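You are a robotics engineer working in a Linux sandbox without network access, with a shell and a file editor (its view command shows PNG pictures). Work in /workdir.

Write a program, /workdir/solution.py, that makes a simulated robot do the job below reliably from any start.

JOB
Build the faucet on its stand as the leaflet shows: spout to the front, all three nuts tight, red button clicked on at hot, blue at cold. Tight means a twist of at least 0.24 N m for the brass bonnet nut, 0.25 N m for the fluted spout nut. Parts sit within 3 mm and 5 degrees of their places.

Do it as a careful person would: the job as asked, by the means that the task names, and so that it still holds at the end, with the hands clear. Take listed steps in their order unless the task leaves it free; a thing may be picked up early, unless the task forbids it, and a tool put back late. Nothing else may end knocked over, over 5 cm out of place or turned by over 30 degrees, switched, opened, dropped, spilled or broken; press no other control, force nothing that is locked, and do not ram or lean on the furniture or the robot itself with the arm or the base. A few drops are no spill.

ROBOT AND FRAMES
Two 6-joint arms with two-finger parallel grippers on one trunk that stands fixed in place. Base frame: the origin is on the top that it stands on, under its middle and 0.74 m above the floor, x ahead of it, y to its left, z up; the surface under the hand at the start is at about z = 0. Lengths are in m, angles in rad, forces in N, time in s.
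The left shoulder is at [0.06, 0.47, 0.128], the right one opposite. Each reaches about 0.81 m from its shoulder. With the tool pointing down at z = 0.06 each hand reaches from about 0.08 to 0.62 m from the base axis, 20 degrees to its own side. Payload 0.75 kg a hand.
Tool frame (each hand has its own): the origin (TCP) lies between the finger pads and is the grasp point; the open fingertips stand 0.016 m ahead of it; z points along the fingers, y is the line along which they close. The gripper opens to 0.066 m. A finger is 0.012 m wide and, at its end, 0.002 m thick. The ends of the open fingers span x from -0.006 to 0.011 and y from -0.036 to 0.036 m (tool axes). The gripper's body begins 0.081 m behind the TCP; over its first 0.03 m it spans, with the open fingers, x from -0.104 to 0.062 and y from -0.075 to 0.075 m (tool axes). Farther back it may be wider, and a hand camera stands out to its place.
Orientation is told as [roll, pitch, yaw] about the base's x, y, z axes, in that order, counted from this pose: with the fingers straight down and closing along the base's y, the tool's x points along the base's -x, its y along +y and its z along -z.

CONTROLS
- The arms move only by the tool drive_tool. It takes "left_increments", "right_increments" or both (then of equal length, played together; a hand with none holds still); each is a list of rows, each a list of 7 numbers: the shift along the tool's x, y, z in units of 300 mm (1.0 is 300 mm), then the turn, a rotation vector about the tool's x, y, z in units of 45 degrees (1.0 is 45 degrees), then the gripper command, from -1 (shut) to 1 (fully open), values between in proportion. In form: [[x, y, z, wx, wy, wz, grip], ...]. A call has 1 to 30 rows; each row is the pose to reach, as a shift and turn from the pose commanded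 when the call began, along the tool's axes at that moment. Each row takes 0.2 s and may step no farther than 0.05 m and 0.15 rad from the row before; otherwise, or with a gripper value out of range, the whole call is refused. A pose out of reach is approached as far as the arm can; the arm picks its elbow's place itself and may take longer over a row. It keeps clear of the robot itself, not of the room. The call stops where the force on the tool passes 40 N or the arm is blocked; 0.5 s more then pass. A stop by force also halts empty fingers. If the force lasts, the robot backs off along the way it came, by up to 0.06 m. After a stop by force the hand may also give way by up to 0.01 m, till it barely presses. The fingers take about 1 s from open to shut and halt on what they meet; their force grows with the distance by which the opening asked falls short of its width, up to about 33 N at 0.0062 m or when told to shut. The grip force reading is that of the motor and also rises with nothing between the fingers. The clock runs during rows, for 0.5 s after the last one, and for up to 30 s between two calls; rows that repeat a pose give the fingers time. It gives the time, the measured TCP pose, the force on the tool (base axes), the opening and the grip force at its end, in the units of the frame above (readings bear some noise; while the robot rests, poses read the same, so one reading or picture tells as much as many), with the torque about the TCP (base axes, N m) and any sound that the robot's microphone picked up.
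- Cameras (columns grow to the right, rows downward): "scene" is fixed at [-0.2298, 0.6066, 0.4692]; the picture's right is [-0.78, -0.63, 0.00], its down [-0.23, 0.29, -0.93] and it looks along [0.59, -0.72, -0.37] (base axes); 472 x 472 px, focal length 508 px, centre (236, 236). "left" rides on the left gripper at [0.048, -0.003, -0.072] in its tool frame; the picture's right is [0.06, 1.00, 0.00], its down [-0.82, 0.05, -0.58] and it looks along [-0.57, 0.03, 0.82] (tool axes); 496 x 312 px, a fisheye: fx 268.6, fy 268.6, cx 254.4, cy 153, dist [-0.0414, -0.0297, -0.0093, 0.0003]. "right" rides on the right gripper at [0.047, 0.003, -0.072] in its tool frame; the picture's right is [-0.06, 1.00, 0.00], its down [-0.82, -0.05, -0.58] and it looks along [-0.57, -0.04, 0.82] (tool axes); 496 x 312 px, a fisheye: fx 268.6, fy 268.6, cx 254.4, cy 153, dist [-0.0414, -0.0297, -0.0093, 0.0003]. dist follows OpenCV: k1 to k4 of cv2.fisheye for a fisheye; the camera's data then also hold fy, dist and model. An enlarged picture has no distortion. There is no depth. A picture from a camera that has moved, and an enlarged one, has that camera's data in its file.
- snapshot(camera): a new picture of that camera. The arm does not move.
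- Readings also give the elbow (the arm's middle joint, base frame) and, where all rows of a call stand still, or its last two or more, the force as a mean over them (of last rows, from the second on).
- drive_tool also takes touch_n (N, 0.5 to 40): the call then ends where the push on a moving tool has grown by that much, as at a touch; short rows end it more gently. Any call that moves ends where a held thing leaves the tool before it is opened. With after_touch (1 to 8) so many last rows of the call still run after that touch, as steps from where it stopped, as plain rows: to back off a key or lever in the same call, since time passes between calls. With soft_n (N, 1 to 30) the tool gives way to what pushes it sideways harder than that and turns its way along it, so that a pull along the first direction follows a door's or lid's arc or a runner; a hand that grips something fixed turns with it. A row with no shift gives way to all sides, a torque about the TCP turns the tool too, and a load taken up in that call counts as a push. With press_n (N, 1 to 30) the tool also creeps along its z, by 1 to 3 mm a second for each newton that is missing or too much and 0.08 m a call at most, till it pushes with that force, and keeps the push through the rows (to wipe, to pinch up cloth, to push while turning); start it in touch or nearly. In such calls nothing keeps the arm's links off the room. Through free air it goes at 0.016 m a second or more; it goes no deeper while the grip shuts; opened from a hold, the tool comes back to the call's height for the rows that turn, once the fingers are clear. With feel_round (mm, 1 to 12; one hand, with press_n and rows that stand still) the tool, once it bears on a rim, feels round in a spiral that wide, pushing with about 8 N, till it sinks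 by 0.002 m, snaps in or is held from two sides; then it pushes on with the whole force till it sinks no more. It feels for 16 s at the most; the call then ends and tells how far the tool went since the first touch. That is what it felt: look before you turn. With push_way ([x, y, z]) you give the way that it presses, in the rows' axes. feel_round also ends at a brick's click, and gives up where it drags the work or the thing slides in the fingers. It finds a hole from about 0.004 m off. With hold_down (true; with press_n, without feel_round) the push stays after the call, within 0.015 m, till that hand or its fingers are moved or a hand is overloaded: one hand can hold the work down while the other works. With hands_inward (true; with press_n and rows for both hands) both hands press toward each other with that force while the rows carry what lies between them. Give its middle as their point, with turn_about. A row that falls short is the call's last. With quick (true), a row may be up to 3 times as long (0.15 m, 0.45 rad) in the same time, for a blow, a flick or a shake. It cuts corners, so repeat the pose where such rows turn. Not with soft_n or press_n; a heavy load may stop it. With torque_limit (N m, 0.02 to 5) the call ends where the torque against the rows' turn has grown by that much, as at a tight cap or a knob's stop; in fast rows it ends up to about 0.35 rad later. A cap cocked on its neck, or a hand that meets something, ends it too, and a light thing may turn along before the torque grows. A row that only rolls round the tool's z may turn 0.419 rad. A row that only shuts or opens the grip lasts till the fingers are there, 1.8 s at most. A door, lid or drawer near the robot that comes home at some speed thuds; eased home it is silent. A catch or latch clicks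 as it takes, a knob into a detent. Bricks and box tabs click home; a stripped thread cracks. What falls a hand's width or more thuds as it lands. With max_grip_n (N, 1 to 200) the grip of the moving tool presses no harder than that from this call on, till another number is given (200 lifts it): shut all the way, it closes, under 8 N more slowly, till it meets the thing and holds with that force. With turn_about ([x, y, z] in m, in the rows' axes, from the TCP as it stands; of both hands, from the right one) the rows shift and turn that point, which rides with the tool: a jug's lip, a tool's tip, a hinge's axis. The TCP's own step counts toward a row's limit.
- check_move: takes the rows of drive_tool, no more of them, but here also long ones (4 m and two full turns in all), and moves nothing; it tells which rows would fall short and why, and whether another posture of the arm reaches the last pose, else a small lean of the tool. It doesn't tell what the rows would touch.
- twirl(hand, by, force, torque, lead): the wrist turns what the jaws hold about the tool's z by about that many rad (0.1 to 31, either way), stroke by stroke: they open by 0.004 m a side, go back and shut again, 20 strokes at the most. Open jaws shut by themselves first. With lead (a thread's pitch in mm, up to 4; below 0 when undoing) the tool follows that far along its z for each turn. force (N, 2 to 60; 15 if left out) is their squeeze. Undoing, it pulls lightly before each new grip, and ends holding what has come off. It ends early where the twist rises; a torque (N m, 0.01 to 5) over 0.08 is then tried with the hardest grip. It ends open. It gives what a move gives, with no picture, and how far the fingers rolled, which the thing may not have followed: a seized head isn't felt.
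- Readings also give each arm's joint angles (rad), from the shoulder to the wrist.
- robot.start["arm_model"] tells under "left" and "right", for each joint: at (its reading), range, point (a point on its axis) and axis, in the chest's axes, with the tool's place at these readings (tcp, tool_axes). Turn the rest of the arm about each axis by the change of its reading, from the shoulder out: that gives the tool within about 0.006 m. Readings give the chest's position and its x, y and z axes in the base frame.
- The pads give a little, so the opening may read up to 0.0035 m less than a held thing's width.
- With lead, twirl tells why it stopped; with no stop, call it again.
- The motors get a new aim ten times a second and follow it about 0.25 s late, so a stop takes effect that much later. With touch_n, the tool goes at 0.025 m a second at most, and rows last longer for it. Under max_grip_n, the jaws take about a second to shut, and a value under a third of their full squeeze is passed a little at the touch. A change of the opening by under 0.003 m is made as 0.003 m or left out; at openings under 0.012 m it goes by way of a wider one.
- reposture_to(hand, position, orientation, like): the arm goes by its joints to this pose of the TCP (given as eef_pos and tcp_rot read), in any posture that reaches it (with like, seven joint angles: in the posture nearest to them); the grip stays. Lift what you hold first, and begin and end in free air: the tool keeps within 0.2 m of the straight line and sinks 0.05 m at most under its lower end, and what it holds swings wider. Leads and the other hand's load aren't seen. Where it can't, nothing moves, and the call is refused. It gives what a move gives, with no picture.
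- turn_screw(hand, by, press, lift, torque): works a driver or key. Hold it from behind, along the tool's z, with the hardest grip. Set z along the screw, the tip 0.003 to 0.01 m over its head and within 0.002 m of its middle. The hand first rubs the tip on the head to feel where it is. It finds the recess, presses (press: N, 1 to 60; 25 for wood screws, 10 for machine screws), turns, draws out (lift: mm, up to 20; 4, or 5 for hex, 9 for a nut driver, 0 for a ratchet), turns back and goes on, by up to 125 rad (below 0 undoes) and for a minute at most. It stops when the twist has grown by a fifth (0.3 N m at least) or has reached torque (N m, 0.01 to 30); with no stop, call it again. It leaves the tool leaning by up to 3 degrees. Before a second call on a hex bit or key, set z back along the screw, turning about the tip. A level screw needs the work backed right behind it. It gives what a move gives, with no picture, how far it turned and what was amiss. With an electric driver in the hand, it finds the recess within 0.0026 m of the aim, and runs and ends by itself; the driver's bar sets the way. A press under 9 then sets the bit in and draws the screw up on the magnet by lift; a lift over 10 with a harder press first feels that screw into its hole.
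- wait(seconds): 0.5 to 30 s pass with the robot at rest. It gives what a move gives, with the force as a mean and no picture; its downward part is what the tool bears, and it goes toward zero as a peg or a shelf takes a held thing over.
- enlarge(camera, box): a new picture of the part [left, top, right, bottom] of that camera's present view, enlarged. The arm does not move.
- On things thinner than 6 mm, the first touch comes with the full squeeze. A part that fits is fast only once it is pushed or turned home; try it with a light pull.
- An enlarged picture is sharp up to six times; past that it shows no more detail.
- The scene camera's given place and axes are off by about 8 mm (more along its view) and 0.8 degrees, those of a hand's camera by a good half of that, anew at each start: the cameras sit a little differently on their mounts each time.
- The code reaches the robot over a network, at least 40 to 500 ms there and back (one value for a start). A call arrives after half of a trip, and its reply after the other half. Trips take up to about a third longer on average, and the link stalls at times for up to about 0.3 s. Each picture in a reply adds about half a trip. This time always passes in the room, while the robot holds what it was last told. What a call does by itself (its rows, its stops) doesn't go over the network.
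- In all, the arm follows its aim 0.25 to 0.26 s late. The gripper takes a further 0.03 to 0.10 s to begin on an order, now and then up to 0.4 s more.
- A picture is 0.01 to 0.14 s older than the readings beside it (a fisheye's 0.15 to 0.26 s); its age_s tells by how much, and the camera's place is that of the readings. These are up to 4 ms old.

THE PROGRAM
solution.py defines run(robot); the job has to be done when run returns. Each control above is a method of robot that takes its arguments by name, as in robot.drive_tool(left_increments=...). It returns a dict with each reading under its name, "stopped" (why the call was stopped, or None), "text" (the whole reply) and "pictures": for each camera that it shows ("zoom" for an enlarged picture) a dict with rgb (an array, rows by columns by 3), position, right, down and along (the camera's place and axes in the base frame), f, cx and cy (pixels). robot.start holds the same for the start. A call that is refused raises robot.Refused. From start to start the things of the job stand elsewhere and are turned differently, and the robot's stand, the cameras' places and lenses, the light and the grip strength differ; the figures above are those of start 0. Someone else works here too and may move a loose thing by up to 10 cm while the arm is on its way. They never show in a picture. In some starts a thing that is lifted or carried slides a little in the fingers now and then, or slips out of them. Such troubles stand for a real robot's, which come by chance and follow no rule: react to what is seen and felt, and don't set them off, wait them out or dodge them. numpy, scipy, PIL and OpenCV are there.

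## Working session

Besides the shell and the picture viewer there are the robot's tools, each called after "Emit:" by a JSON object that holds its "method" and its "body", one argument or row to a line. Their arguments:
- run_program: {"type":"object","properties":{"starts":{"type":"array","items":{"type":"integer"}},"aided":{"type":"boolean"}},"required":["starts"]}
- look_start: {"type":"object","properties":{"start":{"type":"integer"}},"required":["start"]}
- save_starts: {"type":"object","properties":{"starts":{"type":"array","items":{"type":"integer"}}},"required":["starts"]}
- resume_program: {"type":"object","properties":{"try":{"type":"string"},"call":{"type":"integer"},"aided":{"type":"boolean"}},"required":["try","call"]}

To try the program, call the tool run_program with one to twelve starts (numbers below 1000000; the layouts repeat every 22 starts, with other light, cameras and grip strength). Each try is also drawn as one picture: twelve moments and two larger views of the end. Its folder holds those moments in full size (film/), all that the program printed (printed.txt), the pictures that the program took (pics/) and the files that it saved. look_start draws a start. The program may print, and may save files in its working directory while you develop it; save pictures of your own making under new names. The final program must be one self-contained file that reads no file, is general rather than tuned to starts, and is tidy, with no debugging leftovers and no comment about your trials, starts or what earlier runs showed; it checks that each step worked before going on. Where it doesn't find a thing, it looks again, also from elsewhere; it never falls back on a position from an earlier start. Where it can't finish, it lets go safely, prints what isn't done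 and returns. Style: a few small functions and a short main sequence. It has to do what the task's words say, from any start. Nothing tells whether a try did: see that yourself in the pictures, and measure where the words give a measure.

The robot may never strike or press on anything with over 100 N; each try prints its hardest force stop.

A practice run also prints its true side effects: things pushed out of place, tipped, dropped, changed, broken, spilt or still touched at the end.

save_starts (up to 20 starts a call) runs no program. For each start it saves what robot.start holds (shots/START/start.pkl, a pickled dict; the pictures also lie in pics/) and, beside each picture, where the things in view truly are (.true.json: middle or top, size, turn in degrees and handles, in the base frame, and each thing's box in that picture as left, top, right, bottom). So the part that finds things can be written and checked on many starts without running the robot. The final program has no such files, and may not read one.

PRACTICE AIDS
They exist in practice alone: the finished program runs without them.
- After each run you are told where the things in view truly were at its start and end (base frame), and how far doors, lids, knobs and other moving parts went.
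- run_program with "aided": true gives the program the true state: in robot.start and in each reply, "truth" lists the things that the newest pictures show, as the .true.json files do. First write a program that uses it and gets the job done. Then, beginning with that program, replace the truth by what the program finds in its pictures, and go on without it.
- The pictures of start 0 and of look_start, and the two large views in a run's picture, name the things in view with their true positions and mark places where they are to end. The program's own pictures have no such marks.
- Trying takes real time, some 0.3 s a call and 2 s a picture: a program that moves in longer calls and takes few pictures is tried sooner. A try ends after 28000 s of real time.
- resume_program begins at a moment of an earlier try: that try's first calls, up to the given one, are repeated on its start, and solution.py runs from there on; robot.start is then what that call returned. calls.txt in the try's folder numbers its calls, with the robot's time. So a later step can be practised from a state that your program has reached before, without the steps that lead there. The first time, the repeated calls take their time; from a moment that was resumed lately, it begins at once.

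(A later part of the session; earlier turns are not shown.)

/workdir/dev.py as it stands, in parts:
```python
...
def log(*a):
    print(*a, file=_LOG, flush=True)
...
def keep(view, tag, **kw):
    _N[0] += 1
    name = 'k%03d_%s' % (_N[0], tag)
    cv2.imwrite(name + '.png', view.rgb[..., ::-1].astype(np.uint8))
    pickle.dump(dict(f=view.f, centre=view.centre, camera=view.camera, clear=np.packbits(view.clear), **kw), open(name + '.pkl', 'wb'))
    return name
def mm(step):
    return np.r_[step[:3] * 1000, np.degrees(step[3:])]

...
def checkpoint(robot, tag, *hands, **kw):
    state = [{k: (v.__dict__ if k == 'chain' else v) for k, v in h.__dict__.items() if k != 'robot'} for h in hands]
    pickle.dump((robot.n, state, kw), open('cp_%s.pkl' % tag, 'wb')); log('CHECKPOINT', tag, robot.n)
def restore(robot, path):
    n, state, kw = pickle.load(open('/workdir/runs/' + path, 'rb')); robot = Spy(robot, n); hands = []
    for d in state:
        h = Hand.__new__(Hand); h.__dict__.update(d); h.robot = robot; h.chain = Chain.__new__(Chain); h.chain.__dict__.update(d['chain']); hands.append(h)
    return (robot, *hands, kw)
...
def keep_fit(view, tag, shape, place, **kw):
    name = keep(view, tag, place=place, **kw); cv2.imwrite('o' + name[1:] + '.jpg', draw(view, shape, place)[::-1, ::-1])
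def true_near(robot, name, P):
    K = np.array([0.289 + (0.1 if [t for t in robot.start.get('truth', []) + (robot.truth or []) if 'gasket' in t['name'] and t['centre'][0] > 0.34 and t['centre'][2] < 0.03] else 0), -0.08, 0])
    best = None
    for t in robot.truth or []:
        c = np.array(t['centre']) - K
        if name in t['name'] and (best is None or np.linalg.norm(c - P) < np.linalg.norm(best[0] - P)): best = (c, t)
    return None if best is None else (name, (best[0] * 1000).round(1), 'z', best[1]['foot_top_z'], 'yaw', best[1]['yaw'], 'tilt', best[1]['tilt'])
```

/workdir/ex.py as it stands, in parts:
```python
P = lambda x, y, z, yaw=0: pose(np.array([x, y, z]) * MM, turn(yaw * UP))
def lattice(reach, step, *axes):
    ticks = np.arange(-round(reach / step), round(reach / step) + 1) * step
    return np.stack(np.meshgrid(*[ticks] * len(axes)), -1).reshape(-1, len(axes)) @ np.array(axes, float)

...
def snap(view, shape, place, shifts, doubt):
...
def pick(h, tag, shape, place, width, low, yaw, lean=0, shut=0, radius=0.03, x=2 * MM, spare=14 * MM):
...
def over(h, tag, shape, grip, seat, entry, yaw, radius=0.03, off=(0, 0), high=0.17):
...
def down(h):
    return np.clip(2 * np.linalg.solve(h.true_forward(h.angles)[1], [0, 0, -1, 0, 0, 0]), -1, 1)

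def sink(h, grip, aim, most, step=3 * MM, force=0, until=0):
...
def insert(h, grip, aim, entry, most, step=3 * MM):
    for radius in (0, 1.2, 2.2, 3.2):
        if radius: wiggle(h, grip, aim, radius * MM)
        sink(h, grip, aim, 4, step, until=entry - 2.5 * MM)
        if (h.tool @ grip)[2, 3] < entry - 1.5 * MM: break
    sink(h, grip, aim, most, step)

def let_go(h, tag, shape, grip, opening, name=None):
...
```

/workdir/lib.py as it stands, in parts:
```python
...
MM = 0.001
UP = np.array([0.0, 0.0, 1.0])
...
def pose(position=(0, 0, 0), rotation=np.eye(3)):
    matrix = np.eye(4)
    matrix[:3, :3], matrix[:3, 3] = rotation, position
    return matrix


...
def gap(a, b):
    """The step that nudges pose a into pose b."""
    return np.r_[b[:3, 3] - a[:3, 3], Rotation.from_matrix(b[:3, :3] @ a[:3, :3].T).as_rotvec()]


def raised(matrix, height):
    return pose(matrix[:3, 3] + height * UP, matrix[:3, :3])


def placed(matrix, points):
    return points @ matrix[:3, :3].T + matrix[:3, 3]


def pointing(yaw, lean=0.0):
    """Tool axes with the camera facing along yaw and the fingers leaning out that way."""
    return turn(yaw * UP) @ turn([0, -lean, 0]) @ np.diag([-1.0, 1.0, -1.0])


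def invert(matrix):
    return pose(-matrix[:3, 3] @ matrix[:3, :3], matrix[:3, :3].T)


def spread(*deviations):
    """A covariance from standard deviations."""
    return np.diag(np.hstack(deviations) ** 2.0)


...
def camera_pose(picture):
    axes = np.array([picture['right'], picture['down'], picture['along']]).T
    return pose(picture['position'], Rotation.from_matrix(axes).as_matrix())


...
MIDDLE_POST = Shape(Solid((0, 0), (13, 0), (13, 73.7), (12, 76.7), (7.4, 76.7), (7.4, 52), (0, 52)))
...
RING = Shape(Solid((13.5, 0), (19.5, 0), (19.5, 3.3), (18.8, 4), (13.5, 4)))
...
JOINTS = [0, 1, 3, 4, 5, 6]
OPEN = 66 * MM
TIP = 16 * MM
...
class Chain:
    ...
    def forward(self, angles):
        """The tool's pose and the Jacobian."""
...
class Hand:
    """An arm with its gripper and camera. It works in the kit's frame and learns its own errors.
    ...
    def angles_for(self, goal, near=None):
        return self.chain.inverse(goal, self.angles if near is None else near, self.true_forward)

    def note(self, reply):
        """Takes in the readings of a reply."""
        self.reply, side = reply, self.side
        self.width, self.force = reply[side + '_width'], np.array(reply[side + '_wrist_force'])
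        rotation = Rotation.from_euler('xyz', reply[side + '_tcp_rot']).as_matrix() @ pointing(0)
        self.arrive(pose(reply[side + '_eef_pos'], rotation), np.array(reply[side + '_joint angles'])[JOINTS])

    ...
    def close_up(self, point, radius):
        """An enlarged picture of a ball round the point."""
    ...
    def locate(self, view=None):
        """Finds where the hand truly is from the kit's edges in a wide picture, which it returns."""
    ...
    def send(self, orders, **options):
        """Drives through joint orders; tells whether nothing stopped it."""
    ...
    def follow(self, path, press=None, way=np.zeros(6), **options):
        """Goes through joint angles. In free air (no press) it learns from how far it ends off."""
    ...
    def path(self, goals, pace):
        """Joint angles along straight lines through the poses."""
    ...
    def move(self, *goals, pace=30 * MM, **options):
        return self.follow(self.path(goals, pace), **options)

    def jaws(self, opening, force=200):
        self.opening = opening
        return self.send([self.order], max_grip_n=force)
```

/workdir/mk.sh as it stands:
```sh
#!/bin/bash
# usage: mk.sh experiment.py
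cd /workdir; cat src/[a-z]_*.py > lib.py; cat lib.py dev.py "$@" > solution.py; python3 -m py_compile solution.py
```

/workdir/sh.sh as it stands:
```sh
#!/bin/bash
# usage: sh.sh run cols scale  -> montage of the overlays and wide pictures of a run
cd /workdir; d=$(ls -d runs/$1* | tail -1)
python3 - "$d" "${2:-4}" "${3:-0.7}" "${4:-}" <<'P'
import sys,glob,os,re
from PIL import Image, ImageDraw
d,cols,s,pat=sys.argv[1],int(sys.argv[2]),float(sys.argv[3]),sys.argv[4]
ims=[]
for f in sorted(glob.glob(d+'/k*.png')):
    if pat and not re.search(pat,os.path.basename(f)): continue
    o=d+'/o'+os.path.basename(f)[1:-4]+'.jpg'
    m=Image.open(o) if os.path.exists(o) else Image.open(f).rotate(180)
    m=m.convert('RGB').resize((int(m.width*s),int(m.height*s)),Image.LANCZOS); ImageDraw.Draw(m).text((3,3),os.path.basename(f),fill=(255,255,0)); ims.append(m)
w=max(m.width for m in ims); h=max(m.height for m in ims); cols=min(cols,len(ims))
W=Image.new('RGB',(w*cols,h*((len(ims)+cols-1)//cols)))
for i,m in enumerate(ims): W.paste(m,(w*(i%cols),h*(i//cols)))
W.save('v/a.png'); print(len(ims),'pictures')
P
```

Emit:
{"method": "resume_program", "body": {
  "try": "028_start0",
  "call": 512
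}}

```text
start 0: the program ran to its end; ended at 709 s after 8 calls; force stops 0; side effects: none; picture: runs/030_start0/film.png
truly, at the start (base frame, m): chrome deck plate middle [0.409, -0.08, 0.019], turned -90.0 degrees; valve cartridge middle [0.246, 0.115, 0.047], turned -90.0 degrees; fiber gasket middle [0.246, 0.172, 0.022], turned -90.0 degrees; chrome dome middle [0.316, 0.128, 0.031], turned -90.0 degrees; cross handle middle [0.329, 0.218, 0.022], turned -90.0 degrees; spout seal ring middle [0.44, -0.325, 0.022], turned -90.0 degrees; valve cartridge middle [0.246, -0.275, 0.047], turned -90.0 degrees; fiber gasket middle [0.246, -0.332, 0.022], turned -90.0 degrees; chrome dome middle [0.316, -0.288, 0.031], turned -90.0 degrees; cross handle middle [0.329, -0.378, 0.022], turned -90.0 degrees; spout seal ring middle [0.44, -0.395, 0.022], turned -90.0 degrees; swing spout middle [0.439, 0.169, 0.045], turned -180.0 degrees; spray diverter middle [0.384, -0.33, 0.03], turned -90.0 degrees; brass bonnet nut middle [0.252, 0.246, 0.023], turned -22.0 degrees; red index button middle [0.382, 0.185, 0.019], turned -90.0 degrees; brass bonnet nut middle [0.252, -0.395, 0.023], turned -90.0 degrees
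truly, at the end (base frame, m): chrome deck plate middle [0.286, -0.079, 0.049], turned -90.0 degrees; valve cartridge middle [0.245, 0.115, 0.047], turned -90.0 degrees; fiber gasket middle [0.246, 0.172, 0.022], turned -90.0 degrees; chrome dome middle [0.315, 0.128, 0.031], turned -90.0 degrees; cross handle middle [0.329, 0.218, 0.022], turned -90.0 degrees; spout seal ring middle [0.288, -0.079, 0.058], turned -39.0 degrees; valve cartridge middle [0.287, -0.181, 0.087], turned -46.0 degrees; chrome dome middle [0.314, -0.288, 0.031], turned -90.0 degrees; cross handle middle [0.327, -0.378, 0.022], turned -90.0 degrees; spout seal ring middle [0.439, -0.395, 0.022], turned -79.0 degrees; swing spout middle [0.211, -0.079, 0.092], turned -90.0 degrees; spray diverter middle [0.287, -0.08, 0.11], turned -62.0 degrees; brass bonnet nut middle [0.252, 0.246, 0.023], turned -22.0 degrees; red index button middle [0.382, 0.185, 0.019], turned -90.0 degrees; brass bonnet nut middle [0.287, -0.181, 0.074], turned 8.0 degrees; blue index button middle [0.381, 0.12, 0.019], turned -90.0 degrees
```

```bash
cd /workdir; ./lg 030; ./sh.sh 030 6 0.4; tail -30 runs/030_start0/calls.txt | cut -c1-200
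```

```text
/workdir/runs/030_start0
rest 0.017 [152.6 -311.52 65.15]
up0 0.017 [152.68 -311.32 70.42]
up1 0.017 [152.63 -311.39 76.94]
 #519 drive_tool: stopped in row 2 (right hand): the held thing left the tool; the commanded pose is now the measured one
up2 0.0 [152.23 -311.3 78.38]
4 pictures
491 673.4 s drive_tool
492 674.4 s drive_tool
493 675.5 s drive_tool
494 676.5 s drive_tool
495 677.5 s drive_tool
496 679.1 s drive_tool
497 680.6 s drive_tool
498 680.7 s enlarge
499 681.0 s enlarge
500 685.5 s drive_tool
501 686.7 s drive_tool
502 686.9 s enlarge
503 687.1 s enlarge
504 689.3 s drive_tool
505 691.1 s drive_tool
506 692.1 s drive_tool
507 693.3 s drive_tool
508 694.8 s drive_tool
509 696.2 s drive_tool
510 697.8 s drive_tool
511 699.6 s drive_tool
512 701.5 s drive_tool
513 704.1 s drive_tool
514 704.2 s enlarge
515 705.9 s drive_tool
516 706.0 s enlarge
517 707.7 s drive_tool
518 707.8 s enlarge
519 709.1 s drive_tool
520 709.2 s enlarge
```

View /workdir/v/a.png

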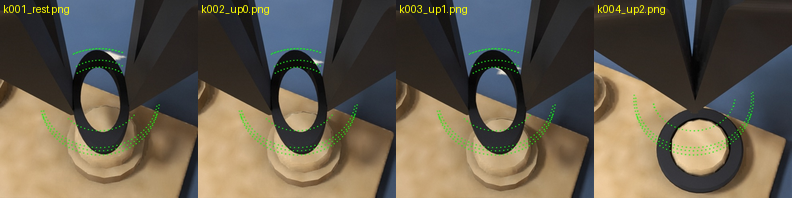

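```bash
cd /workdir; cat > e5.py <<'E'

def run(robot):
    start = robot.start
    robot, L, R, k = restore(robot, '028_start0/cp_ring_up.pkl')
    h = R; h.note(start); h.order = h.angles; robot.n = 519
    g = pick(h, 'ring', RING, P(149, -315, 20), 39 * MM, -1 * MM, 0.5, spare=10 * MM)
    aim = over(h, 'ring', RING, g, (-0.001, 0.0005), 0.128, 1.57, high=0.18)[1] if 0 else over(h, 'ring', RING, g, (-0.001, 0.0005), 0.128, 1.57, high=0.18)
    v = h.close_up(placed(h.tool @ g, 0.002 * UP), 0.03); v.camera = h.seat; keep_fit(v, 'ring_over', RING, g)
    checkpoint(robot, 'ring_over', L, R, g=g, aim=aim)
    if h.width < 0.005: return
    insert(h, g, aim, 0.126, 4)
    if (h.tool @ g)[2, 3] > 0.112: insert(h, g, aim, 0.117, 4)
    v = h.close_up(placed(h.tool @ g, 0.002 * UP), 0.03); v.camera = h.seat; keep_fit(v, 'ring_down', RING, g)
    let_go(h, 'ring', RING, g, 48 * MM)
    log(true_near(robot, 'swing', np.zeros(3)))
    checkpoint(robot, 'ring2', L, R)
E
./mk.sh ex.py e5.py
```

```text
(no output)
```

Emit:
{"method": "resume_program", "body": {
  "try": "030_start0",
  "call": 519,
  "aided": true
}}

```text
start 0: the program ran to its end; ended at 776 s after 47 calls; force stops 0; side effects: none; picture: runs/031_start0/film.png
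truly, at the start (base frame, m): chrome deck plate middle [0.409, -0.08, 0.019], turned -90.0 degrees; valve cartridge middle [0.246, 0.115, 0.047], turned -90.0 degrees; fiber gasket middle [0.246, 0.172, 0.022], turned -90.0 degrees; chrome dome middle [0.316, 0.128, 0.031], turned -90.0 degrees; cross handle middle [0.329, 0.218, 0.022], turned -90.0 degrees; spout seal ring middle [0.44, -0.325, 0.022], turned -90.0 degrees; valve cartridge middle [0.246, -0.275, 0.047], turned -90.0 degrees; fiber gasket middle [0.246, -0.332, 0.022], turned -90.0 degrees; chrome dome middle [0.316, -0.288, 0.031], turned -90.0 degrees; cross handle middle [0.329, -0.378, 0.022], turned -90.0 degrees; spout seal ring middle [0.44, -0.395, 0.022], turned -90.0 degrees; swing spout middle [0.439, 0.169, 0.045], turned -180.0 degrees; spray diverter middle [0.384, -0.33, 0.03], turned -90.0 degrees; brass bonnet nut middle [0.252, 0.246, 0.023], turned -22.0 degrees; red index button middle [0.382, 0.185, 0.019], turned -90.0 degrees; brass bonnet nut middle [0.252, -0.395, 0.023], turned -90.0 degrees
truly, at the end (base frame, m): chrome deck plate middle [0.286, -0.079, 0.049], turned -90.0 degrees; valve cartridge middle [0.245, 0.115, 0.047], turned -90.0 degrees; fiber gasket middle [0.245, 0.172, 0.022], turned -90.0 degrees; chrome dome middle [0.315, 0.128, 0.031], turned -90.0 degrees; cross handle middle [0.329, 0.218, 0.022], turned -90.0 degrees; spout seal ring middle [0.288, -0.079, 0.058], turned -40.0 degrees; valve cartridge middle [0.286, -0.181, 0.087], turned -46.0 degrees; chrome dome middle [0.314, -0.288, 0.031], turned -90.0 degrees; cross handle middle [0.327, -0.378, 0.022], turned -90.0 degrees; spout seal ring middle [0.289, -0.081, 0.116], turned -14.0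 degrees; swing spout middle [0.21, -0.079, 0.092], turned -90.0 degrees; spray diverter middle [0.286, -0.08, 0.11], turned -60.0 degrees; brass bonnet nut middle [0.252, 0.246, 0.023], turned -22.0 degrees; red index button middle [0.381, 0.185, 0.019], turned -90.0 degrees; brass bonnet nut middle [0.287, -0.181, 0.074], turned 8.0 degrees; blue index button middle [0.381, 0.12, 0.019], turned -90.0 degrees
```

```bash
cd /workdir; ./lg 031; ./sh.sh 031 5 0.5
```

```text
/workdir/runs/031_start0
ring at [151.41 -313.94 19.99] share 0.26 score 0.40
 grasp miss [-0.35 -0.34 -0.55 -0.08 -0.16 -0.11]
 shut: width 0.0368 grip 32.5 moved [0.01 0.03 -0.3 0.27 0.02 0.17]
 grip [2.5 -0.25 15.25]
 held [2.03 0.11 2.48 0.01 1.11 0. ] share 0.07 score 0.02 width 0.0168
 over [-1.63 0.91 0.07 0.11 0.45 0.13]
CHECKPOINT ring_over 533
 F 0 part [1.11 -0.4 130.52] tilt [-0.45 -0. ] F [2.1 0.8 7.8] w 0.0168 
 F 4 part [2.74 0.17 129.86] tilt [-0.61 -0.24] F [1.9 0.8 13.4] w 0.0168 
 wiggle 1.2 part [1.81 -0.09 130.45] tilt [-0.22 0.05] F [7. 11.7 6.6] w 0.0168 
 F 0 part [2.91 0.05 130.08] tilt [-0.61 -0.13] F [4. 3.1 10.6] w 0.0168 
 F 4 part [3.2 0.15 129.98] tilt [-0.61 -0.13] F [5.1 5.9 19.7] w 0.0168 
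 wiggle 2.2 part [0.6 0.44 130.32] tilt [-0.21 -0.06] F [4.9 10.4 6. ] w 0.0168 
 F 0 part [0.93 0.35 130. ] tilt [-0.33 -0.12] F [1.5 1.3 12. ] w 0.017 
 F 4 part [1.05 0.58 129.97] tilt [-0.44 -0.24] F [1.8 2.2 17.7] w 0.017 
 wiggle 3.2 part [0.67 0.16 130.31] tilt [-0.21 -0.12] F [6.8 12.1 8.3] w 0.0168 
 F 0 part [1.1 0.07 130.09] tilt [-0.32 -0.18] F [0.4 -1.6 8.9] w 0.0168 
 F 4 part [1.64 0.3 129.85] tilt [-0.49 -0.3 ] F [-2.2 -4.4 13. ] w 0.017 
 F 0 part [1.64 0.38 130.06] tilt [-0.49 -0.24] F [-2. -3.9 7.2] w 0.017 
 F 4 part [2.08 0.49 129.83] tilt [-0.66 -0.31] F [1. -0.8 15.9] w 0.0168 
 F 0 part [1.98 0.39 130.03] tilt [-0.66 -0.31] F [3.4 3.4 13. ] w 0.017 
 F 4 part [2.69 0.6 129.93] tilt [-0.72 -0.31] F [4.6 5.8 19.6] w 0.017 
 wiggle 1.2 part [1.22 -0.53 130.36] tilt [-0.23 0.23] F [5.9 10.2 7. ] w 0.017 
 F 0 part [2.41 0.05 129.96] tilt [-0.62 -0.12] F [3.2 1.8 10.9] w 0.0168 
 F 4 part [2.84 0.15 129.85] tilt [-0.73 -0.13] F [2.9 3.7 16.7] w 0.0168 
 wiggle 2.2 part [1.61 0. 130.32] tilt [-0.34 0.12] F [7.3 11.4 7.5] w 0.017 
 F 0 part [2.25 0.07 130.07] tilt [-0.5 -0.12] F [3. 4.2 10.3] w 0.0168 
 F 4 part [2.81 0.14 129.95] tilt [-0.74 -0.07] F [1.2 -1.2 13.6] w 0.0168 
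 wiggle 3.2 part [1.45 -0.11 130.45] tilt [-0.23 0.23] F [7. 11.2 6.4] w 0.017 
 F 0 part [3.03 0.29 129.84] tilt [-0.62 -0.18] F [4.7 5.3 12.3] w 0.0168 
 F 4 part [3.16 0.18 129.83] tilt [-0.73 -0.19] F [4.9 6.5 17.8] w 0.0168 
 F 0 part [3.26 0.18 130.03] tilt [-0.73 -0.19] F [0.3 -0.1 9. ] w 0.017 
 F 4 part [3.26 0.18 129.73] tilt [-0.73 -0.19] F [2.8 4.1 15.9] w 0.017 
ring set [-0.03 4.48 120.53] share 0.21 ('ring', array([0., -1., 116.]), 'z', [0.101, 0.132], 'yaw', -14.0, 'tilt', 32)
('swing', array([-79., 1., 92.]), 'z', [0.05, 0.135], 'yaw', -90.0, 'tilt', 4)
CHECKPOINT ring2 566
5 pictures
```

View /workdir/v/a.png

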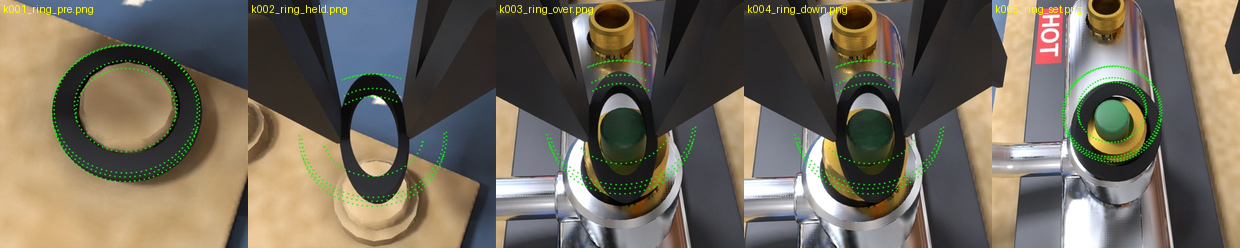

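```bash
cd /workdir; cat > e5.py <<'E'

def run(robot):
    robot, L, R, k = restore(robot, '031_start0/cp_ring_over.pkl')
    h = R; g = k['g']
    def see(tag, g):
        v = h.close_up(placed(h.tool @ g, 0.002 * UP), 0.03); v.camera = h.seat; keep_fit(v, tag, RING, g); log(tag, h.width, h.reply['right_grasp_force'], (h.tool @ g)[:3, 3] * 1000)
    rot = pointing(1.57)
    at = lambda z: pose([0.11, -0.08, z + TIP], rot)
    h.move(raised(h.tool, 0.02), at(0.15), at(0.03)); h.move(at(0.0145), pace=4 * MM); see('low', g)
    h.jaws(48 * MM); h.opening = OPEN
    h.move(at(0.035)); h.locate()
    v = h.close_up(np.array([0.11, -0.08, 0.014]), 0.035)
    p, share, score = snap(v, RING, P(110, -80, 12), lattice(8 * MM, 0.5 * MM, [1, 0, 0], [0, 1, 0]), spread(4 * MM, 4 * MM, 0.03 * MM, 0.002, 0.002, 0.002))
    keep_fit(v, 'flat', RING, p); log('flat', p[:3, 3] * 1000, share, true_near(robot, 'ring', p[:3, 3]))
    checkpoint(robot, 'flat', L, R, p=p)
    goal = pose(p[:3, 3] + 0.3 * MM * UP - rot @ [0.002, 0, TIP], rot)
    h.opening = 10 * MM
    h.move(raised(goal, 0.012), pace=4 * MM); h.move(goal, pace=3 * MM); log('miss', mm(gap(h.tool, goal)))
    h.follow([h.angles_for(raised(goal, -0.001))], 0, down(h)); g = invert(h.tool) @ p; log('grip', g[:3, 3] * 1000, h.force)
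    see('in', g)
    for o in (15, 19, 23):
        h.jaws(o * MM); h.send([h.order] * 2); see('open%d' % o, g)
    h.move(raised(h.tool, 0.02), pace=5 * MM); see('up', g)
    h.move(raised(h.tool, 0.06)); see('up2', g)
    checkpoint(robot, 'inside', L, R, g=g)
E
./mk.sh ex.py e5.py
```

```text
(no output)
```

Emit:
{"method": "resume_program", "body": {
  "try": "031_start0",
  "call": 533,
  "aided": true
}}

```text
start 0: the program ran to its end; ended at 757 s after 24 calls; force stops 0; side effects: tf seal1 is still touched; picture: runs/032_start0/film.png
truly, at the start (base frame, m): chrome deck plate middle [0.409, -0.08, 0.019], turned -90.0 degrees; valve cartridge middle [0.246, 0.115, 0.047], turned -90.0 degrees; fiber gasket middle [0.246, 0.172, 0.022], turned -90.0 degrees; chrome dome middle [0.316, 0.128, 0.031], turned -90.0 degrees; cross handle middle [0.329, 0.218, 0.022], turned -90.0 degrees; spout seal ring middle [0.44, -0.325, 0.022], turned -90.0 degrees; valve cartridge middle [0.246, -0.275, 0.047], turned -90.0 degrees; fiber gasket middle [0.246, -0.332, 0.022], turned -90.0 degrees; chrome dome middle [0.316, -0.288, 0.031], turned -90.0 degrees; cross handle middle [0.329, -0.378, 0.022], turned -90.0 degrees; spout seal ring middle [0.44, -0.395, 0.022], turned -90.0 degrees; swing spout middle [0.439, 0.169, 0.045], turned -180.0 degrees; spray diverter middle [0.384, -0.33, 0.03], turned -90.0 degrees; brass bonnet nut middle [0.252, 0.246, 0.023], turned -22.0 degrees; red index button middle [0.382, 0.185, 0.019], turned -90.0 degrees; brass bonnet nut middle [0.252, -0.395, 0.023], turned -90.0 degrees
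truly, at the end (base frame, m): chrome deck plate middle [0.286, -0.079, 0.049], turned -90.0 degrees; valve cartridge middle [0.245, 0.115, 0.047], turned -90.0 degrees; fiber gasket middle [0.246, 0.172, 0.022], turned -90.0 degrees; chrome dome middle [0.315, 0.128, 0.031], turned -90.0 degrees; cross handle middle [0.329, 0.218, 0.022], turned -90.0 degrees; spout seal ring middle [0.288, -0.079, 0.058], turned -39.0 degrees; valve cartridge middle [0.287, -0.181, 0.087], turned -46.0 degrees; chrome dome middle [0.314, -0.288, 0.031], turned -90.0 degrees; cross handle middle [0.327, -0.378, 0.022], turned -90.0 degrees; spout seal ring middle [0.393, -0.164, 0.094], turned -14.0 degrees; swing spout middle [0.211, -0.079, 0.092], turned -90.0 degrees; spray diverter middle [0.287, -0.08, 0.11], turned -62.0 degrees; brass bonnet nut middle [0.252, 0.246, 0.023], turned -22.0 degrees; red index button middle [0.382, 0.185, 0.019], turned -90.0 degrees; brass bonnet nut middle [0.287, -0.181, 0.074], turned 8.0 degrees; blue index button middle [0.381, 0.12, 0.019], turned -90.0 degrees
```

```bash
cd /workdir; ./lg 032; ./sh.sh 032 4 0.6
```

```text
/workdir/runs/032_start0
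low 0.0168 32.9 [109.29 -82.94 15.74]
flat [109.3 -83.23 11.99] 0.4422535211267606 ('ring', array([108., -84., 14.]), 'z', [0.012, 0.016], 'yaw', -15.0, 'tilt', 0)
CHECKPOINT flat 540
miss [-0.58 0.07 -0.33 0.14 0.07 -0.25]
grip [1.81 0.67 16.53] [1.1 1.6 10.5]
in 0.0094 0.3 [107.62 -83.35 12.03]
open15 0.0147 0.0 [107.05 -82.98 12.17]
open19 0.0182 0.1 [107.56 -83.23 11.89]
open23 0.0184 0.1 [107.52 -83.37 12.04]
up 0.0184 0.0 [106.11 -83.77 31.89]
up2 0.0184 0.1 [105.22 -83.91 92.23]
CHECKPOINT inside 557
8 pictures
```

View /workdir/v/a.png

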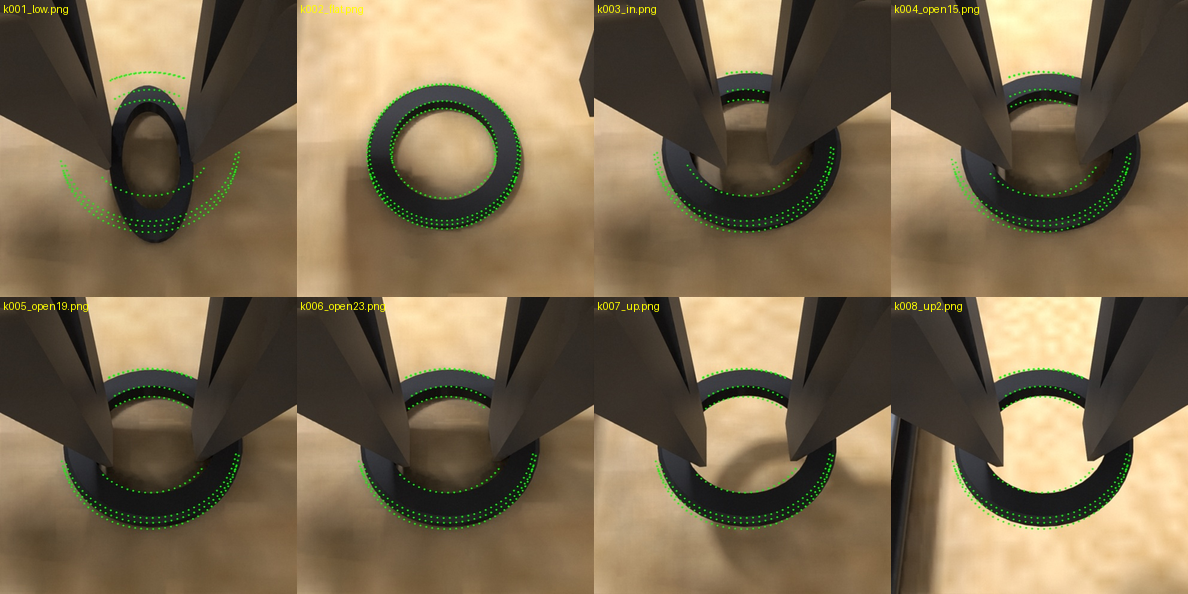

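```bash
cd /workdir; cat > e5.py <<'E'

def run(robot):
    robot, L, R, k = restore(robot, '032_start0/cp_inside.pkl')
    h = R; g = k['g']; g[1, 3] = 0
    def see(tag, g):
        v = h.close_up(placed(h.tool @ g, 0.002 * UP), 0.03); v.camera = h.seat; keep_fit(v, tag, RING, g); log(tag, h.width, h.reply['right_grasp_force'], (h.tool @ g)[:3, 3] * 1000)
    aim = over(h, 'ring', RING, g, (0, 0), 0.130, 1.57, high=0.18)
    v = h.close_up(np.array([0, 0, 0.115]), 0.03)
    p, share, score = snap(v, MIDDLE_POST, P(0, 0, 42.5), lattice(3 * MM, 0.4 * MM, [1, 0, 0], [0, 1, 0]), spread(2 * MM, 2 * MM, 0.03 * MM, 0.002, 0.002, 0.002))
    keep_fit(v, 'post', MIDDLE_POST, p); log('post', p[:3, 3] * 1000, share)
    aim[:2, 3] += p[:2, 3]
    h.move(raised(aim, -0.011), pace=3 * MM); log(mm(gap(h.tool, raised(aim, -0.011))))
    sink(h, g, aim, 0, 2 * MM)
    see('on', g)
    checkpoint(robot, 'on', L, R, g=g, aim=aim)
    h.jaws(14.5 * MM); h.send([h.order] * 2)
    see('off', g)
    h.move(raised(h.tool, 0.02), pace=5 * MM, press=0); h.opening = OPEN; h.move(raised(h.tool, 0.02))
    h.locate(); v = h.close_up(np.array([0, 0, 0.11]), 0.035); keep(v, 'after')
    log(true_near(robot, 'ring', np.array([0, 0, 0.11])), true_near(robot, 'swing', np.zeros(3)))
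    checkpoint(robot, 'ring2', L, R)
E
./mk.sh ex.py e5.py
```

```text
(no output)
```

Emit:
{"method": "resume_program", "body": {
  "try": "032_start0",
  "call": 557,
  "aided": true
}}

```text
start 0: the program ran to its end; ended at 772 s after 15 calls; force stops 0; side effects: none; picture: runs/033_start0/film.png
truly, at the start (base frame, m): chrome deck plate middle [0.409, -0.08, 0.019], turned -90.0 degrees; valve cartridge middle [0.246, 0.115, 0.047], turned -90.0 degrees; fiber gasket middle [0.246, 0.172, 0.022], turned -90.0 degrees; chrome dome middle [0.316, 0.128, 0.031], turned -90.0 degrees; cross handle middle [0.329, 0.218, 0.022], turned -90.0 degrees; spout seal ring middle [0.44, -0.325, 0.022], turned -90.0 degrees; valve cartridge middle [0.246, -0.275, 0.047], turned -90.0 degrees; fiber gasket middle [0.246, -0.332, 0.022], turned -90.0 degrees; chrome dome middle [0.316, -0.288, 0.031], turned -90.0 degrees; cross handle middle [0.329, -0.378, 0.022], turned -90.0 degrees; spout seal ring middle [0.44, -0.395, 0.022], turned -90.0 degrees; swing spout middle [0.439, 0.169, 0.045], turned -180.0 degrees; spray diverter middle [0.384, -0.33, 0.03], turned -90.0 degrees; brass bonnet nut middle [0.252, 0.246, 0.023], turned -22.0 degrees; red index button middle [0.382, 0.185, 0.019], turned -90.0 degrees; brass bonnet nut middle [0.252, -0.395, 0.023], turned -90.0 degrees
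truly, at the end (base frame, m): chrome deck plate middle [0.286, -0.079, 0.049], turned -90.0 degrees; valve cartridge middle [0.245, 0.115, 0.047], turned -90.0 degrees; fiber gasket middle [0.246, 0.172, 0.022], turned -90.0 degrees; chrome dome middle [0.315, 0.128, 0.031], turned -90.0 degrees; cross handle middle [0.329, 0.218, 0.022], turned -90.0 degrees; spout seal ring middle [0.288, -0.079, 0.058], turned -39.0 degrees; valve cartridge middle [0.287, -0.181, 0.087], turned -46.0 degrees; chrome dome middle [0.314, -0.288, 0.031], turned -90.0 degrees; cross handle middle [0.327, -0.378, 0.022], turned -90.0 degrees; spout seal ring middle [0.286, -0.08, 0.116], turned -17.0 degrees; swing spout middle [0.211, -0.079, 0.092], turned -90.0 degrees; spray diverter middle [0.287, -0.08, 0.11], turned -60.0 degrees; brass bonnet nut middle [0.252, 0.246, 0.023], turned -22.0 degrees; red index button middle [0.382, 0.185, 0.019], turned -90.0 degrees; brass bonnet nut middle [0.287, -0.181, 0.074], turned 8.0 degrees; blue index button middle [0.381, 0.12, 0.019], turned -90.0 degrees
```

```bash
cd /workdir; ./lg 033; ./sh.sh 033 4 0.6
```

```text
/workdir/runs/033_start0
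 over [-0.39 -0.11 0.64 0.18 0.13 -0.16]
post [0.5 -0.2 42.5] 0.18352059925093633
[-0.24 0.5 0.56 0.08 0.02 0.01]
 F 0 part [0.94 -0.32 119.54] tilt [-0.02 0.08] F [1.9 3.6 9.8] w 0.0186 
 F 0 part [1.04 -0.18 119.52] tilt [-0.01 -0.03] F [3.3 6.1 14.7] w 0.0186 
on 0.0186 0.0 [-0.66 -0.45 119.42]
CHECKPOINT on 565
off 0.0136 3.6 [-0.85 -0.29 119.1 ]
('ring', array([-3., 0., 116.]), 'z', [0.104, 0.128], 'yaw', -17.0, 'tilt', 25) ('swing', array([-78., 1., 92.]), 'z', [0.05, 0.135], 'yaw', -90.0, 'tilt', 4)
CHECKPOINT ring2 572
4 pictures
```

View /workdir/v/a.png

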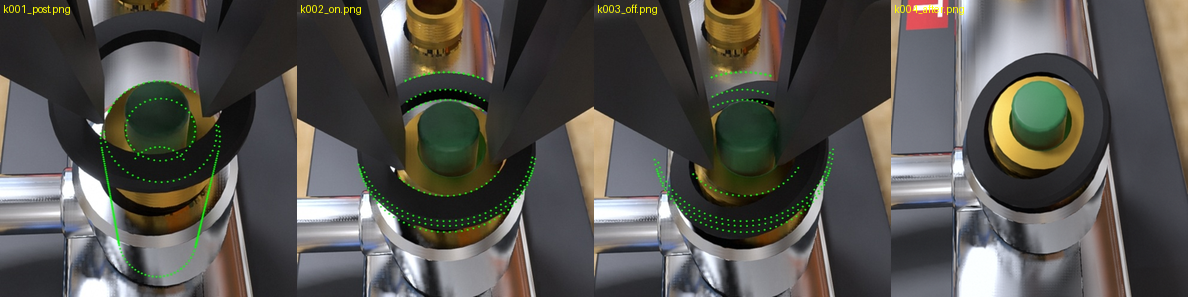

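```bash
cd /workdir; cat > e5.py <<'E'

def run(robot):
    start = robot.start
    robot, L, R, k = restore(robot, '032_start0/cp_inside.pkl')
    h = R
    def rd(reply): return pose(reply['right_eef_pos'], Rotation.from_euler('xyz', reply['right_tcp_rot']).as_matrix() @ pointing(0))
    for yaw in (1.57, 0.5, -0.5, 1.57):
        h.move(pose([0.1, -0.1, 0.18], pointing(yaw)))
        a = rd(h.reply); t = h.tool
        log(yaw, 'model', mm(gap(a, h.chain.forward(h.angles)[0])), 'joints', mm(gap(a, h.chain.forward(np.array(h.reply['right_joint angles'])[JOINTS])[0])), h.reply['right_eef_pos'], h.reply['right_tcp_rot'])
        for j in range(2):
            r = robot.enlarge(camera='right', box=[100., 50., 300., 250.]); pic = r['pictures']['zoom']
            log('  pic', mm(gap(a, camera_pose(pic) @ invert(h.mount))), [k for k in r if k != 'pictures'][:8], pic['position'])
        r = robot.wait(seconds=1); log('  wait', mm(gap(a, rd(r))))
        r = robot.snapshot(camera='right'); log('  snap', mm(gap(a, camera_pose(r['pictures']['right']) @ invert(h.mount))))
E
./mk.sh ex.py e5.py
```

```text
(no output)
```

Emit:
{"method": "resume_program", "body": {
  "try": "032_start0",
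  "call": 557
}}

```text
start 0: the program ran to its end; ended at 778 s after 20 calls; force stops 0; side effects: tf seal1 is still touched; picture: runs/034_start0/film.png
truly, at the start (base frame, m): chrome deck plate middle [0.409, -0.08, 0.019], turned -90.0 degrees; valve cartridge middle [0.246, 0.115, 0.047], turned -90.0 degrees; fiber gasket middle [0.246, 0.172, 0.022], turned -90.0 degrees; chrome dome middle [0.316, 0.128, 0.031], turned -90.0 degrees; cross handle middle [0.329, 0.218, 0.022], turned -90.0 degrees; spout seal ring middle [0.44, -0.325, 0.022], turned -90.0 degrees; valve cartridge middle [0.246, -0.275, 0.047], turned -90.0 degrees; fiber gasket middle [0.246, -0.332, 0.022], turned -90.0 degrees; chrome dome middle [0.316, -0.288, 0.031], turned -90.0 degrees; cross handle middle [0.329, -0.378, 0.022], turned -90.0 degrees; spout seal ring middle [0.44, -0.395, 0.022], turned -90.0 degrees; swing spout middle [0.439, 0.169, 0.045], turned -180.0 degrees; spray diverter middle [0.384, -0.33, 0.03], turned -90.0 degrees; brass bonnet nut middle [0.252, 0.246, 0.023], turned -22.0 degrees; red index button middle [0.382, 0.185, 0.019], turned -90.0 degrees; brass bonnet nut middle [0.252, -0.395, 0.023], turned -90.0 degrees
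truly, at the end (base frame, m): chrome deck plate middle [0.286, -0.079, 0.049], turned -90.0 degrees; valve cartridge middle [0.245, 0.115, 0.047], turned -90.0 degrees; fiber gasket middle [0.246, 0.172, 0.022], turned -90.0 degrees; chrome dome middle [0.315, 0.128, 0.031], turned -90.0 degrees; cross handle middle [0.329, 0.218, 0.022], turned -90.0 degrees; spout seal ring middle [0.288, -0.079, 0.058], turned -39.0 degrees; valve cartridge middle [0.287, -0.181, 0.087], turned -46.0 degrees; chrome dome middle [0.314, -0.288, 0.031], turned -90.0 degrees; cross handle middle [0.327, -0.378, 0.022], turned -90.0 degrees; spout seal ring middle [0.385, -0.182, 0.164], turned -14.0 degrees; swing spout middle [0.211, -0.079, 0.092], turned -90.0 degrees; spray diverter middle [0.287, -0.08, 0.11], turned -62.0 degrees; brass bonnet nut middle [0.252, 0.246, 0.023], turned -22.0 degrees; red index button middle [0.382, 0.185, 0.019], turned -90.0 degrees; brass bonnet nut middle [0.287, -0.181, 0.074], turned 8.0 degrees; blue index button middle [0.381, 0.12, 0.019], turned -90.0 degrees
```

```bash
cd /workdir; ./lg 034
```

```text
/workdir/runs/034_start0
1.57 model [-0. -0. 0. 0. -0. -0.] joints [-0.13 0.08 0.17 -0.02 -0.02 0.01] [0.3845, -0.1737, 0.1793] [-0.04, -0.01, 1.63]
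 pic [-1.72 -0.41 0.15 0.02 0.1 -0.01] ['stopped', 'text', '1.99 times; it has an f, cx and cy of its own'] [0.38 -0.22 0.25]
 pic [-1.71 -0.4 0.15 0.03 0.09 -0.01] ['stopped', 'text', '1.99 times; it has an f, cx and cy of its own'] [0.38 -0.22 0.25]
 wait [0.1 0.1 0.9 0.12 -0.11 -0. ]
 #562 snapshot: taken
 snap [-1.48 -0.34 1.1 0.08 0.01 -0.04]
0.5 model [-0. -0. -0. 0. -0. 0.] joints [0.15 0.28 -0. 0.03 0.05 0.03] [0.3886, -0.1738, 0.1785] [-0.019, -0.033, 0.551]
 pic [-0.78 0.44 0.16 0.02 0.06 0.01] ['stopped', 'text', '1.99 times; it has an f, cx and cy of its own'] [0.34 -0.2 0.25]
 pic [-0.67 0.44 0.16 0.02 0.05 0.01] ['stopped', 'text', '1.99 times; it has an f, cx and cy of its own'] [0.34 -0.2 0.25]
 wait [0.2 0.1 0.1 0. 0. 0. ]
 #567 snapshot: taken
 snap [-0.55 0.55 0.28 0.03 0.03 0.01]
-0.5 model [-0. -0. 0. 0. -0. 0.] joints [0.22 -0.11 0.5 0. 0.01 0. ] [0.3889, -0.1753, 0.1785] [0.024, -0.026, -0.443]
 pic [0.83 -0.37 0.18 -0.03 -0.01 0.02] ['stopped', 'text', '1.99 times; it has an f, cx and cy of its own'] [0.34 -0.15 0.25]
 pic [0.73 -0.37 0.18 -0.02 -0.01 0.01] ['stopped', 'text', '1.99 times; it has an f, cx and cy of its own'] [0.34 -0.15 0.25]
 wait [-0.1 -0.2 0.3 0. 0. 0. ]
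 #572 snapshot: taken
 snap [0.76 -0.56 0.39 -0. -0.03 0. ]
1.57 model [0. -0. 0. 0. -0. 0.] joints [0.26 0.01 0.12 0.05 0.02 -0.01] [0.3844, -0.1728, 0.1784] [-0.044, 0.0, 1.632]
 pic [-1.82 -0.27 0.09 0.04 0.12 -0.02] ['stopped', 'text', '1.99 times; it has an f, cx and cy of its own'] [0.38 -0.22 0.25]
 pic [-1.82 -0.27 0.09 0.04 0.12 -0.02] ['stopped', 'text', '1.99 times; it has an f, cx and cy of its own'] [0.38 -0.22 0.25]
 wait [-0.1 -0.2 0.1 0.11 0.01 0. ]
 #577 snapshot: taken
 snap [-2.01 -0.46 0.2 0.05 0.12 -0.02]
```

```bash
cd /workdir; cat > e5.py <<'E'

def run(robot):
    rng = np.random.default_rng(1); D = []
    L, R = Hand(robot, 'left'), Hand(robot, 'right')
    L.move(pose([0.22, 0.33, 0.27], pointing(-0.5)))
    for h, sg in ((R, -1), (L, 1)):
        s = h.side
        def rd(reply): return pose(reply[s + '_eef_pos'], Rotation.from_euler('xyz', reply[s + '_tcp_rot']).as_matrix() @ pointing(0))
        D.append((s, rd(robot.start), rd(robot.start), camera_pose(robot.start['pictures'][s]), h.chain.tool))
        for i in range(10):
            for t in range(100):
                g = pose([rng.uniform(0.25, 0.5), sg * rng.uniform(0.2, 0.4), rng.uniform(0.17, 0.25)], pointing(rng.uniform(-1.7, 1.7), rng.choice([0, 0.3])))
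                try: p = h.path([g], 30 * MM); break
                except Trouble: pass
            h.follow(p); a = rd(h.reply)
            c = camera_pose(robot.enlarge(camera=s, box=[100., 50., 300., 250.])['pictures']['zoom'])
            r = robot.wait(seconds=0.5)
            D.append((s, a, rd(r), c, h.chain.forward(np.array(r[s + '_joint angles'])[JOINTS])[0]))
        h.move(pose([0.22, sg * 0.4, 0.27], pointing(-sg * 0.5)))
    pickle.dump(D, open('D.pkl', 'wb'))
E
./mk.sh ex.py e5.py
```

```text
(no output)
```

Emit:
{"method": "run_program", "body": {
  "starts": [0,2]
}}

```text
start 0: the program ran to its end; ended at 105 s after 63 calls; force stops 0; side effects: none; picture: runs/035_start0/film.png
truly, at the start (base frame, m): chrome deck plate middle [0.409, -0.08, 0.019], turned -90.0 degrees; valve cartridge middle [0.246, 0.115, 0.047], turned -90.0 degrees; fiber gasket middle [0.246, 0.172, 0.022], turned -90.0 degrees; chrome dome middle [0.316, 0.128, 0.031], turned -90.0 degrees; cross handle middle [0.329, 0.218, 0.022], turned -90.0 degrees; spout seal ring middle [0.44, -0.325, 0.022], turned -90.0 degrees; valve cartridge middle [0.246, -0.275, 0.047], turned -90.0 degrees; fiber gasket middle [0.246, -0.332, 0.022], turned -90.0 degrees; chrome dome middle [0.316, -0.288, 0.031], turned -90.0 degrees; cross handle middle [0.329, -0.378, 0.022], turned -90.0 degrees; spout seal ring middle [0.44, -0.395, 0.022], turned -90.0 degrees; swing spout middle [0.439, 0.169, 0.045], turned -180.0 degrees; spray diverter middle [0.384, -0.33, 0.03], turned -90.0 degrees; brass bonnet nut middle [0.252, 0.246, 0.023], turned -22.0 degrees; red index button middle [0.382, 0.185, 0.019], turned -90.0 degrees; brass bonnet nut middle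 [0.252, -0.395, 0.023], turned -90.0 degrees
truly, at the end (base frame, m): chrome deck plate middle [0.409, -0.08, 0.019], turned -90.0 degrees; valve cartridge middle [0.246, 0.115, 0.047], turned -90.0 degrees; fiber gasket middle [0.246, 0.172, 0.022], turned -90.0 degrees; chrome dome middle [0.316, 0.128, 0.031], turned -90.0 degrees; cross handle middle [0.329, 0.218, 0.022], turned -90.0 degrees; spout seal ring middle [0.44, -0.325, 0.022], turned -90.0 degrees; valve cartridge middle [0.246, -0.275, 0.047], turned -90.0 degrees; fiber gasket middle [0.246, -0.332, 0.022], turned -90.0 degrees; chrome dome middle [0.316, -0.288, 0.031], turned -90.0 degrees; cross handle middle [0.329, -0.378, 0.022], turned -90.0 degrees; spout seal ring middle [0.44, -0.395, 0.022], turned -90.0 degrees; swing spout middle [0.439, 0.169, 0.045], turned -180.0 degrees; spray diverter middle [0.384, -0.33, 0.03], turned -90.0 degrees; brass bonnet nut middle [0.252, 0.246, 0.023], turned -22.0 degrees; red index button middle [0.382, 0.185, 0.019], turned -90.0 degrees; brass bonnet nut middle [0.252, -0.395, 0.023], turned -90.0 degrees

start 2: the program ran to its end; ended at 118 s after 63 calls; force stops 0; side effects: none; picture: runs/035_start2/film.png
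truly, at the start (base frame, m): chrome deck plate middle [0.509, -0.08, 0.019], turned -90.0 degrees; valve cartridge middle [0.346, 0.115, 0.047], turned -90.0 degrees; fiber gasket middle [0.346, 0.172, 0.022], turned -90.0 degrees; chrome dome middle [0.416, 0.128, 0.031], turned -90.0 degrees; cross handle middle [0.277, 0.137, 0.01], turned 45.0 degrees; spout seal ring middle [0.54, -0.325, 0.022], turned -90.0 degrees; valve cartridge middle [0.346, -0.275, 0.047], turned -90.0 degrees; fiber gasket middle [0.346, -0.332, 0.022], turned -90.0 degrees; chrome dome middle [0.416, -0.288, 0.031], turned -90.0 degrees; cross handle middle [0.435, -0.404, 0.022], turned 153.0 degrees; spout seal ring middle [0.54, -0.395, 0.022], turned -90.0 degrees; swing spout middle [0.539, 0.169, 0.045], turned -180.0 degrees; spray diverter middle [0.581, -0.4, 0.018], turned 70.0 degrees; brass bonnet nut middle [0.348, 0.242, 0.023], turned 44.0 degrees; red index button middle [0.482, 0.185, 0.019], turned -90.0 degrees; brass bonnet nut middle [0.352, -0.395, 0.023], turned -90.0 degrees
truly, at the end (base frame, m): chrome deck plate middle [0.509, -0.08, 0.019], turned -90.0 degrees; valve cartridge middle [0.346, 0.115, 0.047], turned -90.0 degrees; fiber gasket middle [0.346, 0.172, 0.022], turned -90.0 degrees; chrome dome middle [0.416, 0.128, 0.031], turned -90.0 degrees; cross handle middle [0.277, 0.137, 0.01], turned 45.0 degrees; spout seal ring middle [0.54, -0.325, 0.022], turned -90.0 degrees; valve cartridge middle [0.346, -0.275, 0.047], turned -90.0 degrees; fiber gasket middle [0.346, -0.332, 0.022], turned -90.0 degrees; chrome dome middle [0.416, -0.288, 0.031], turned -90.0 degrees; cross handle middle [0.435, -0.404, 0.022], turned 153.0 degrees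; spout seal ring middle [0.54, -0.395, 0.022], turned -90.0 degrees; swing spout middle [0.539, 0.169, 0.045], turned -180.0 degrees; spray diverter middle [0.581, -0.4, 0.018], turned 70.0 degrees; brass bonnet nut middle [0.348, 0.242, 0.023], turned 44.0 degrees; red index button middle [0.482, 0.185, 0.019], turned -90.0 degrees; brass bonnet nut middle [0.352, -0.395, 0.023], turned -90.0 degrees
```

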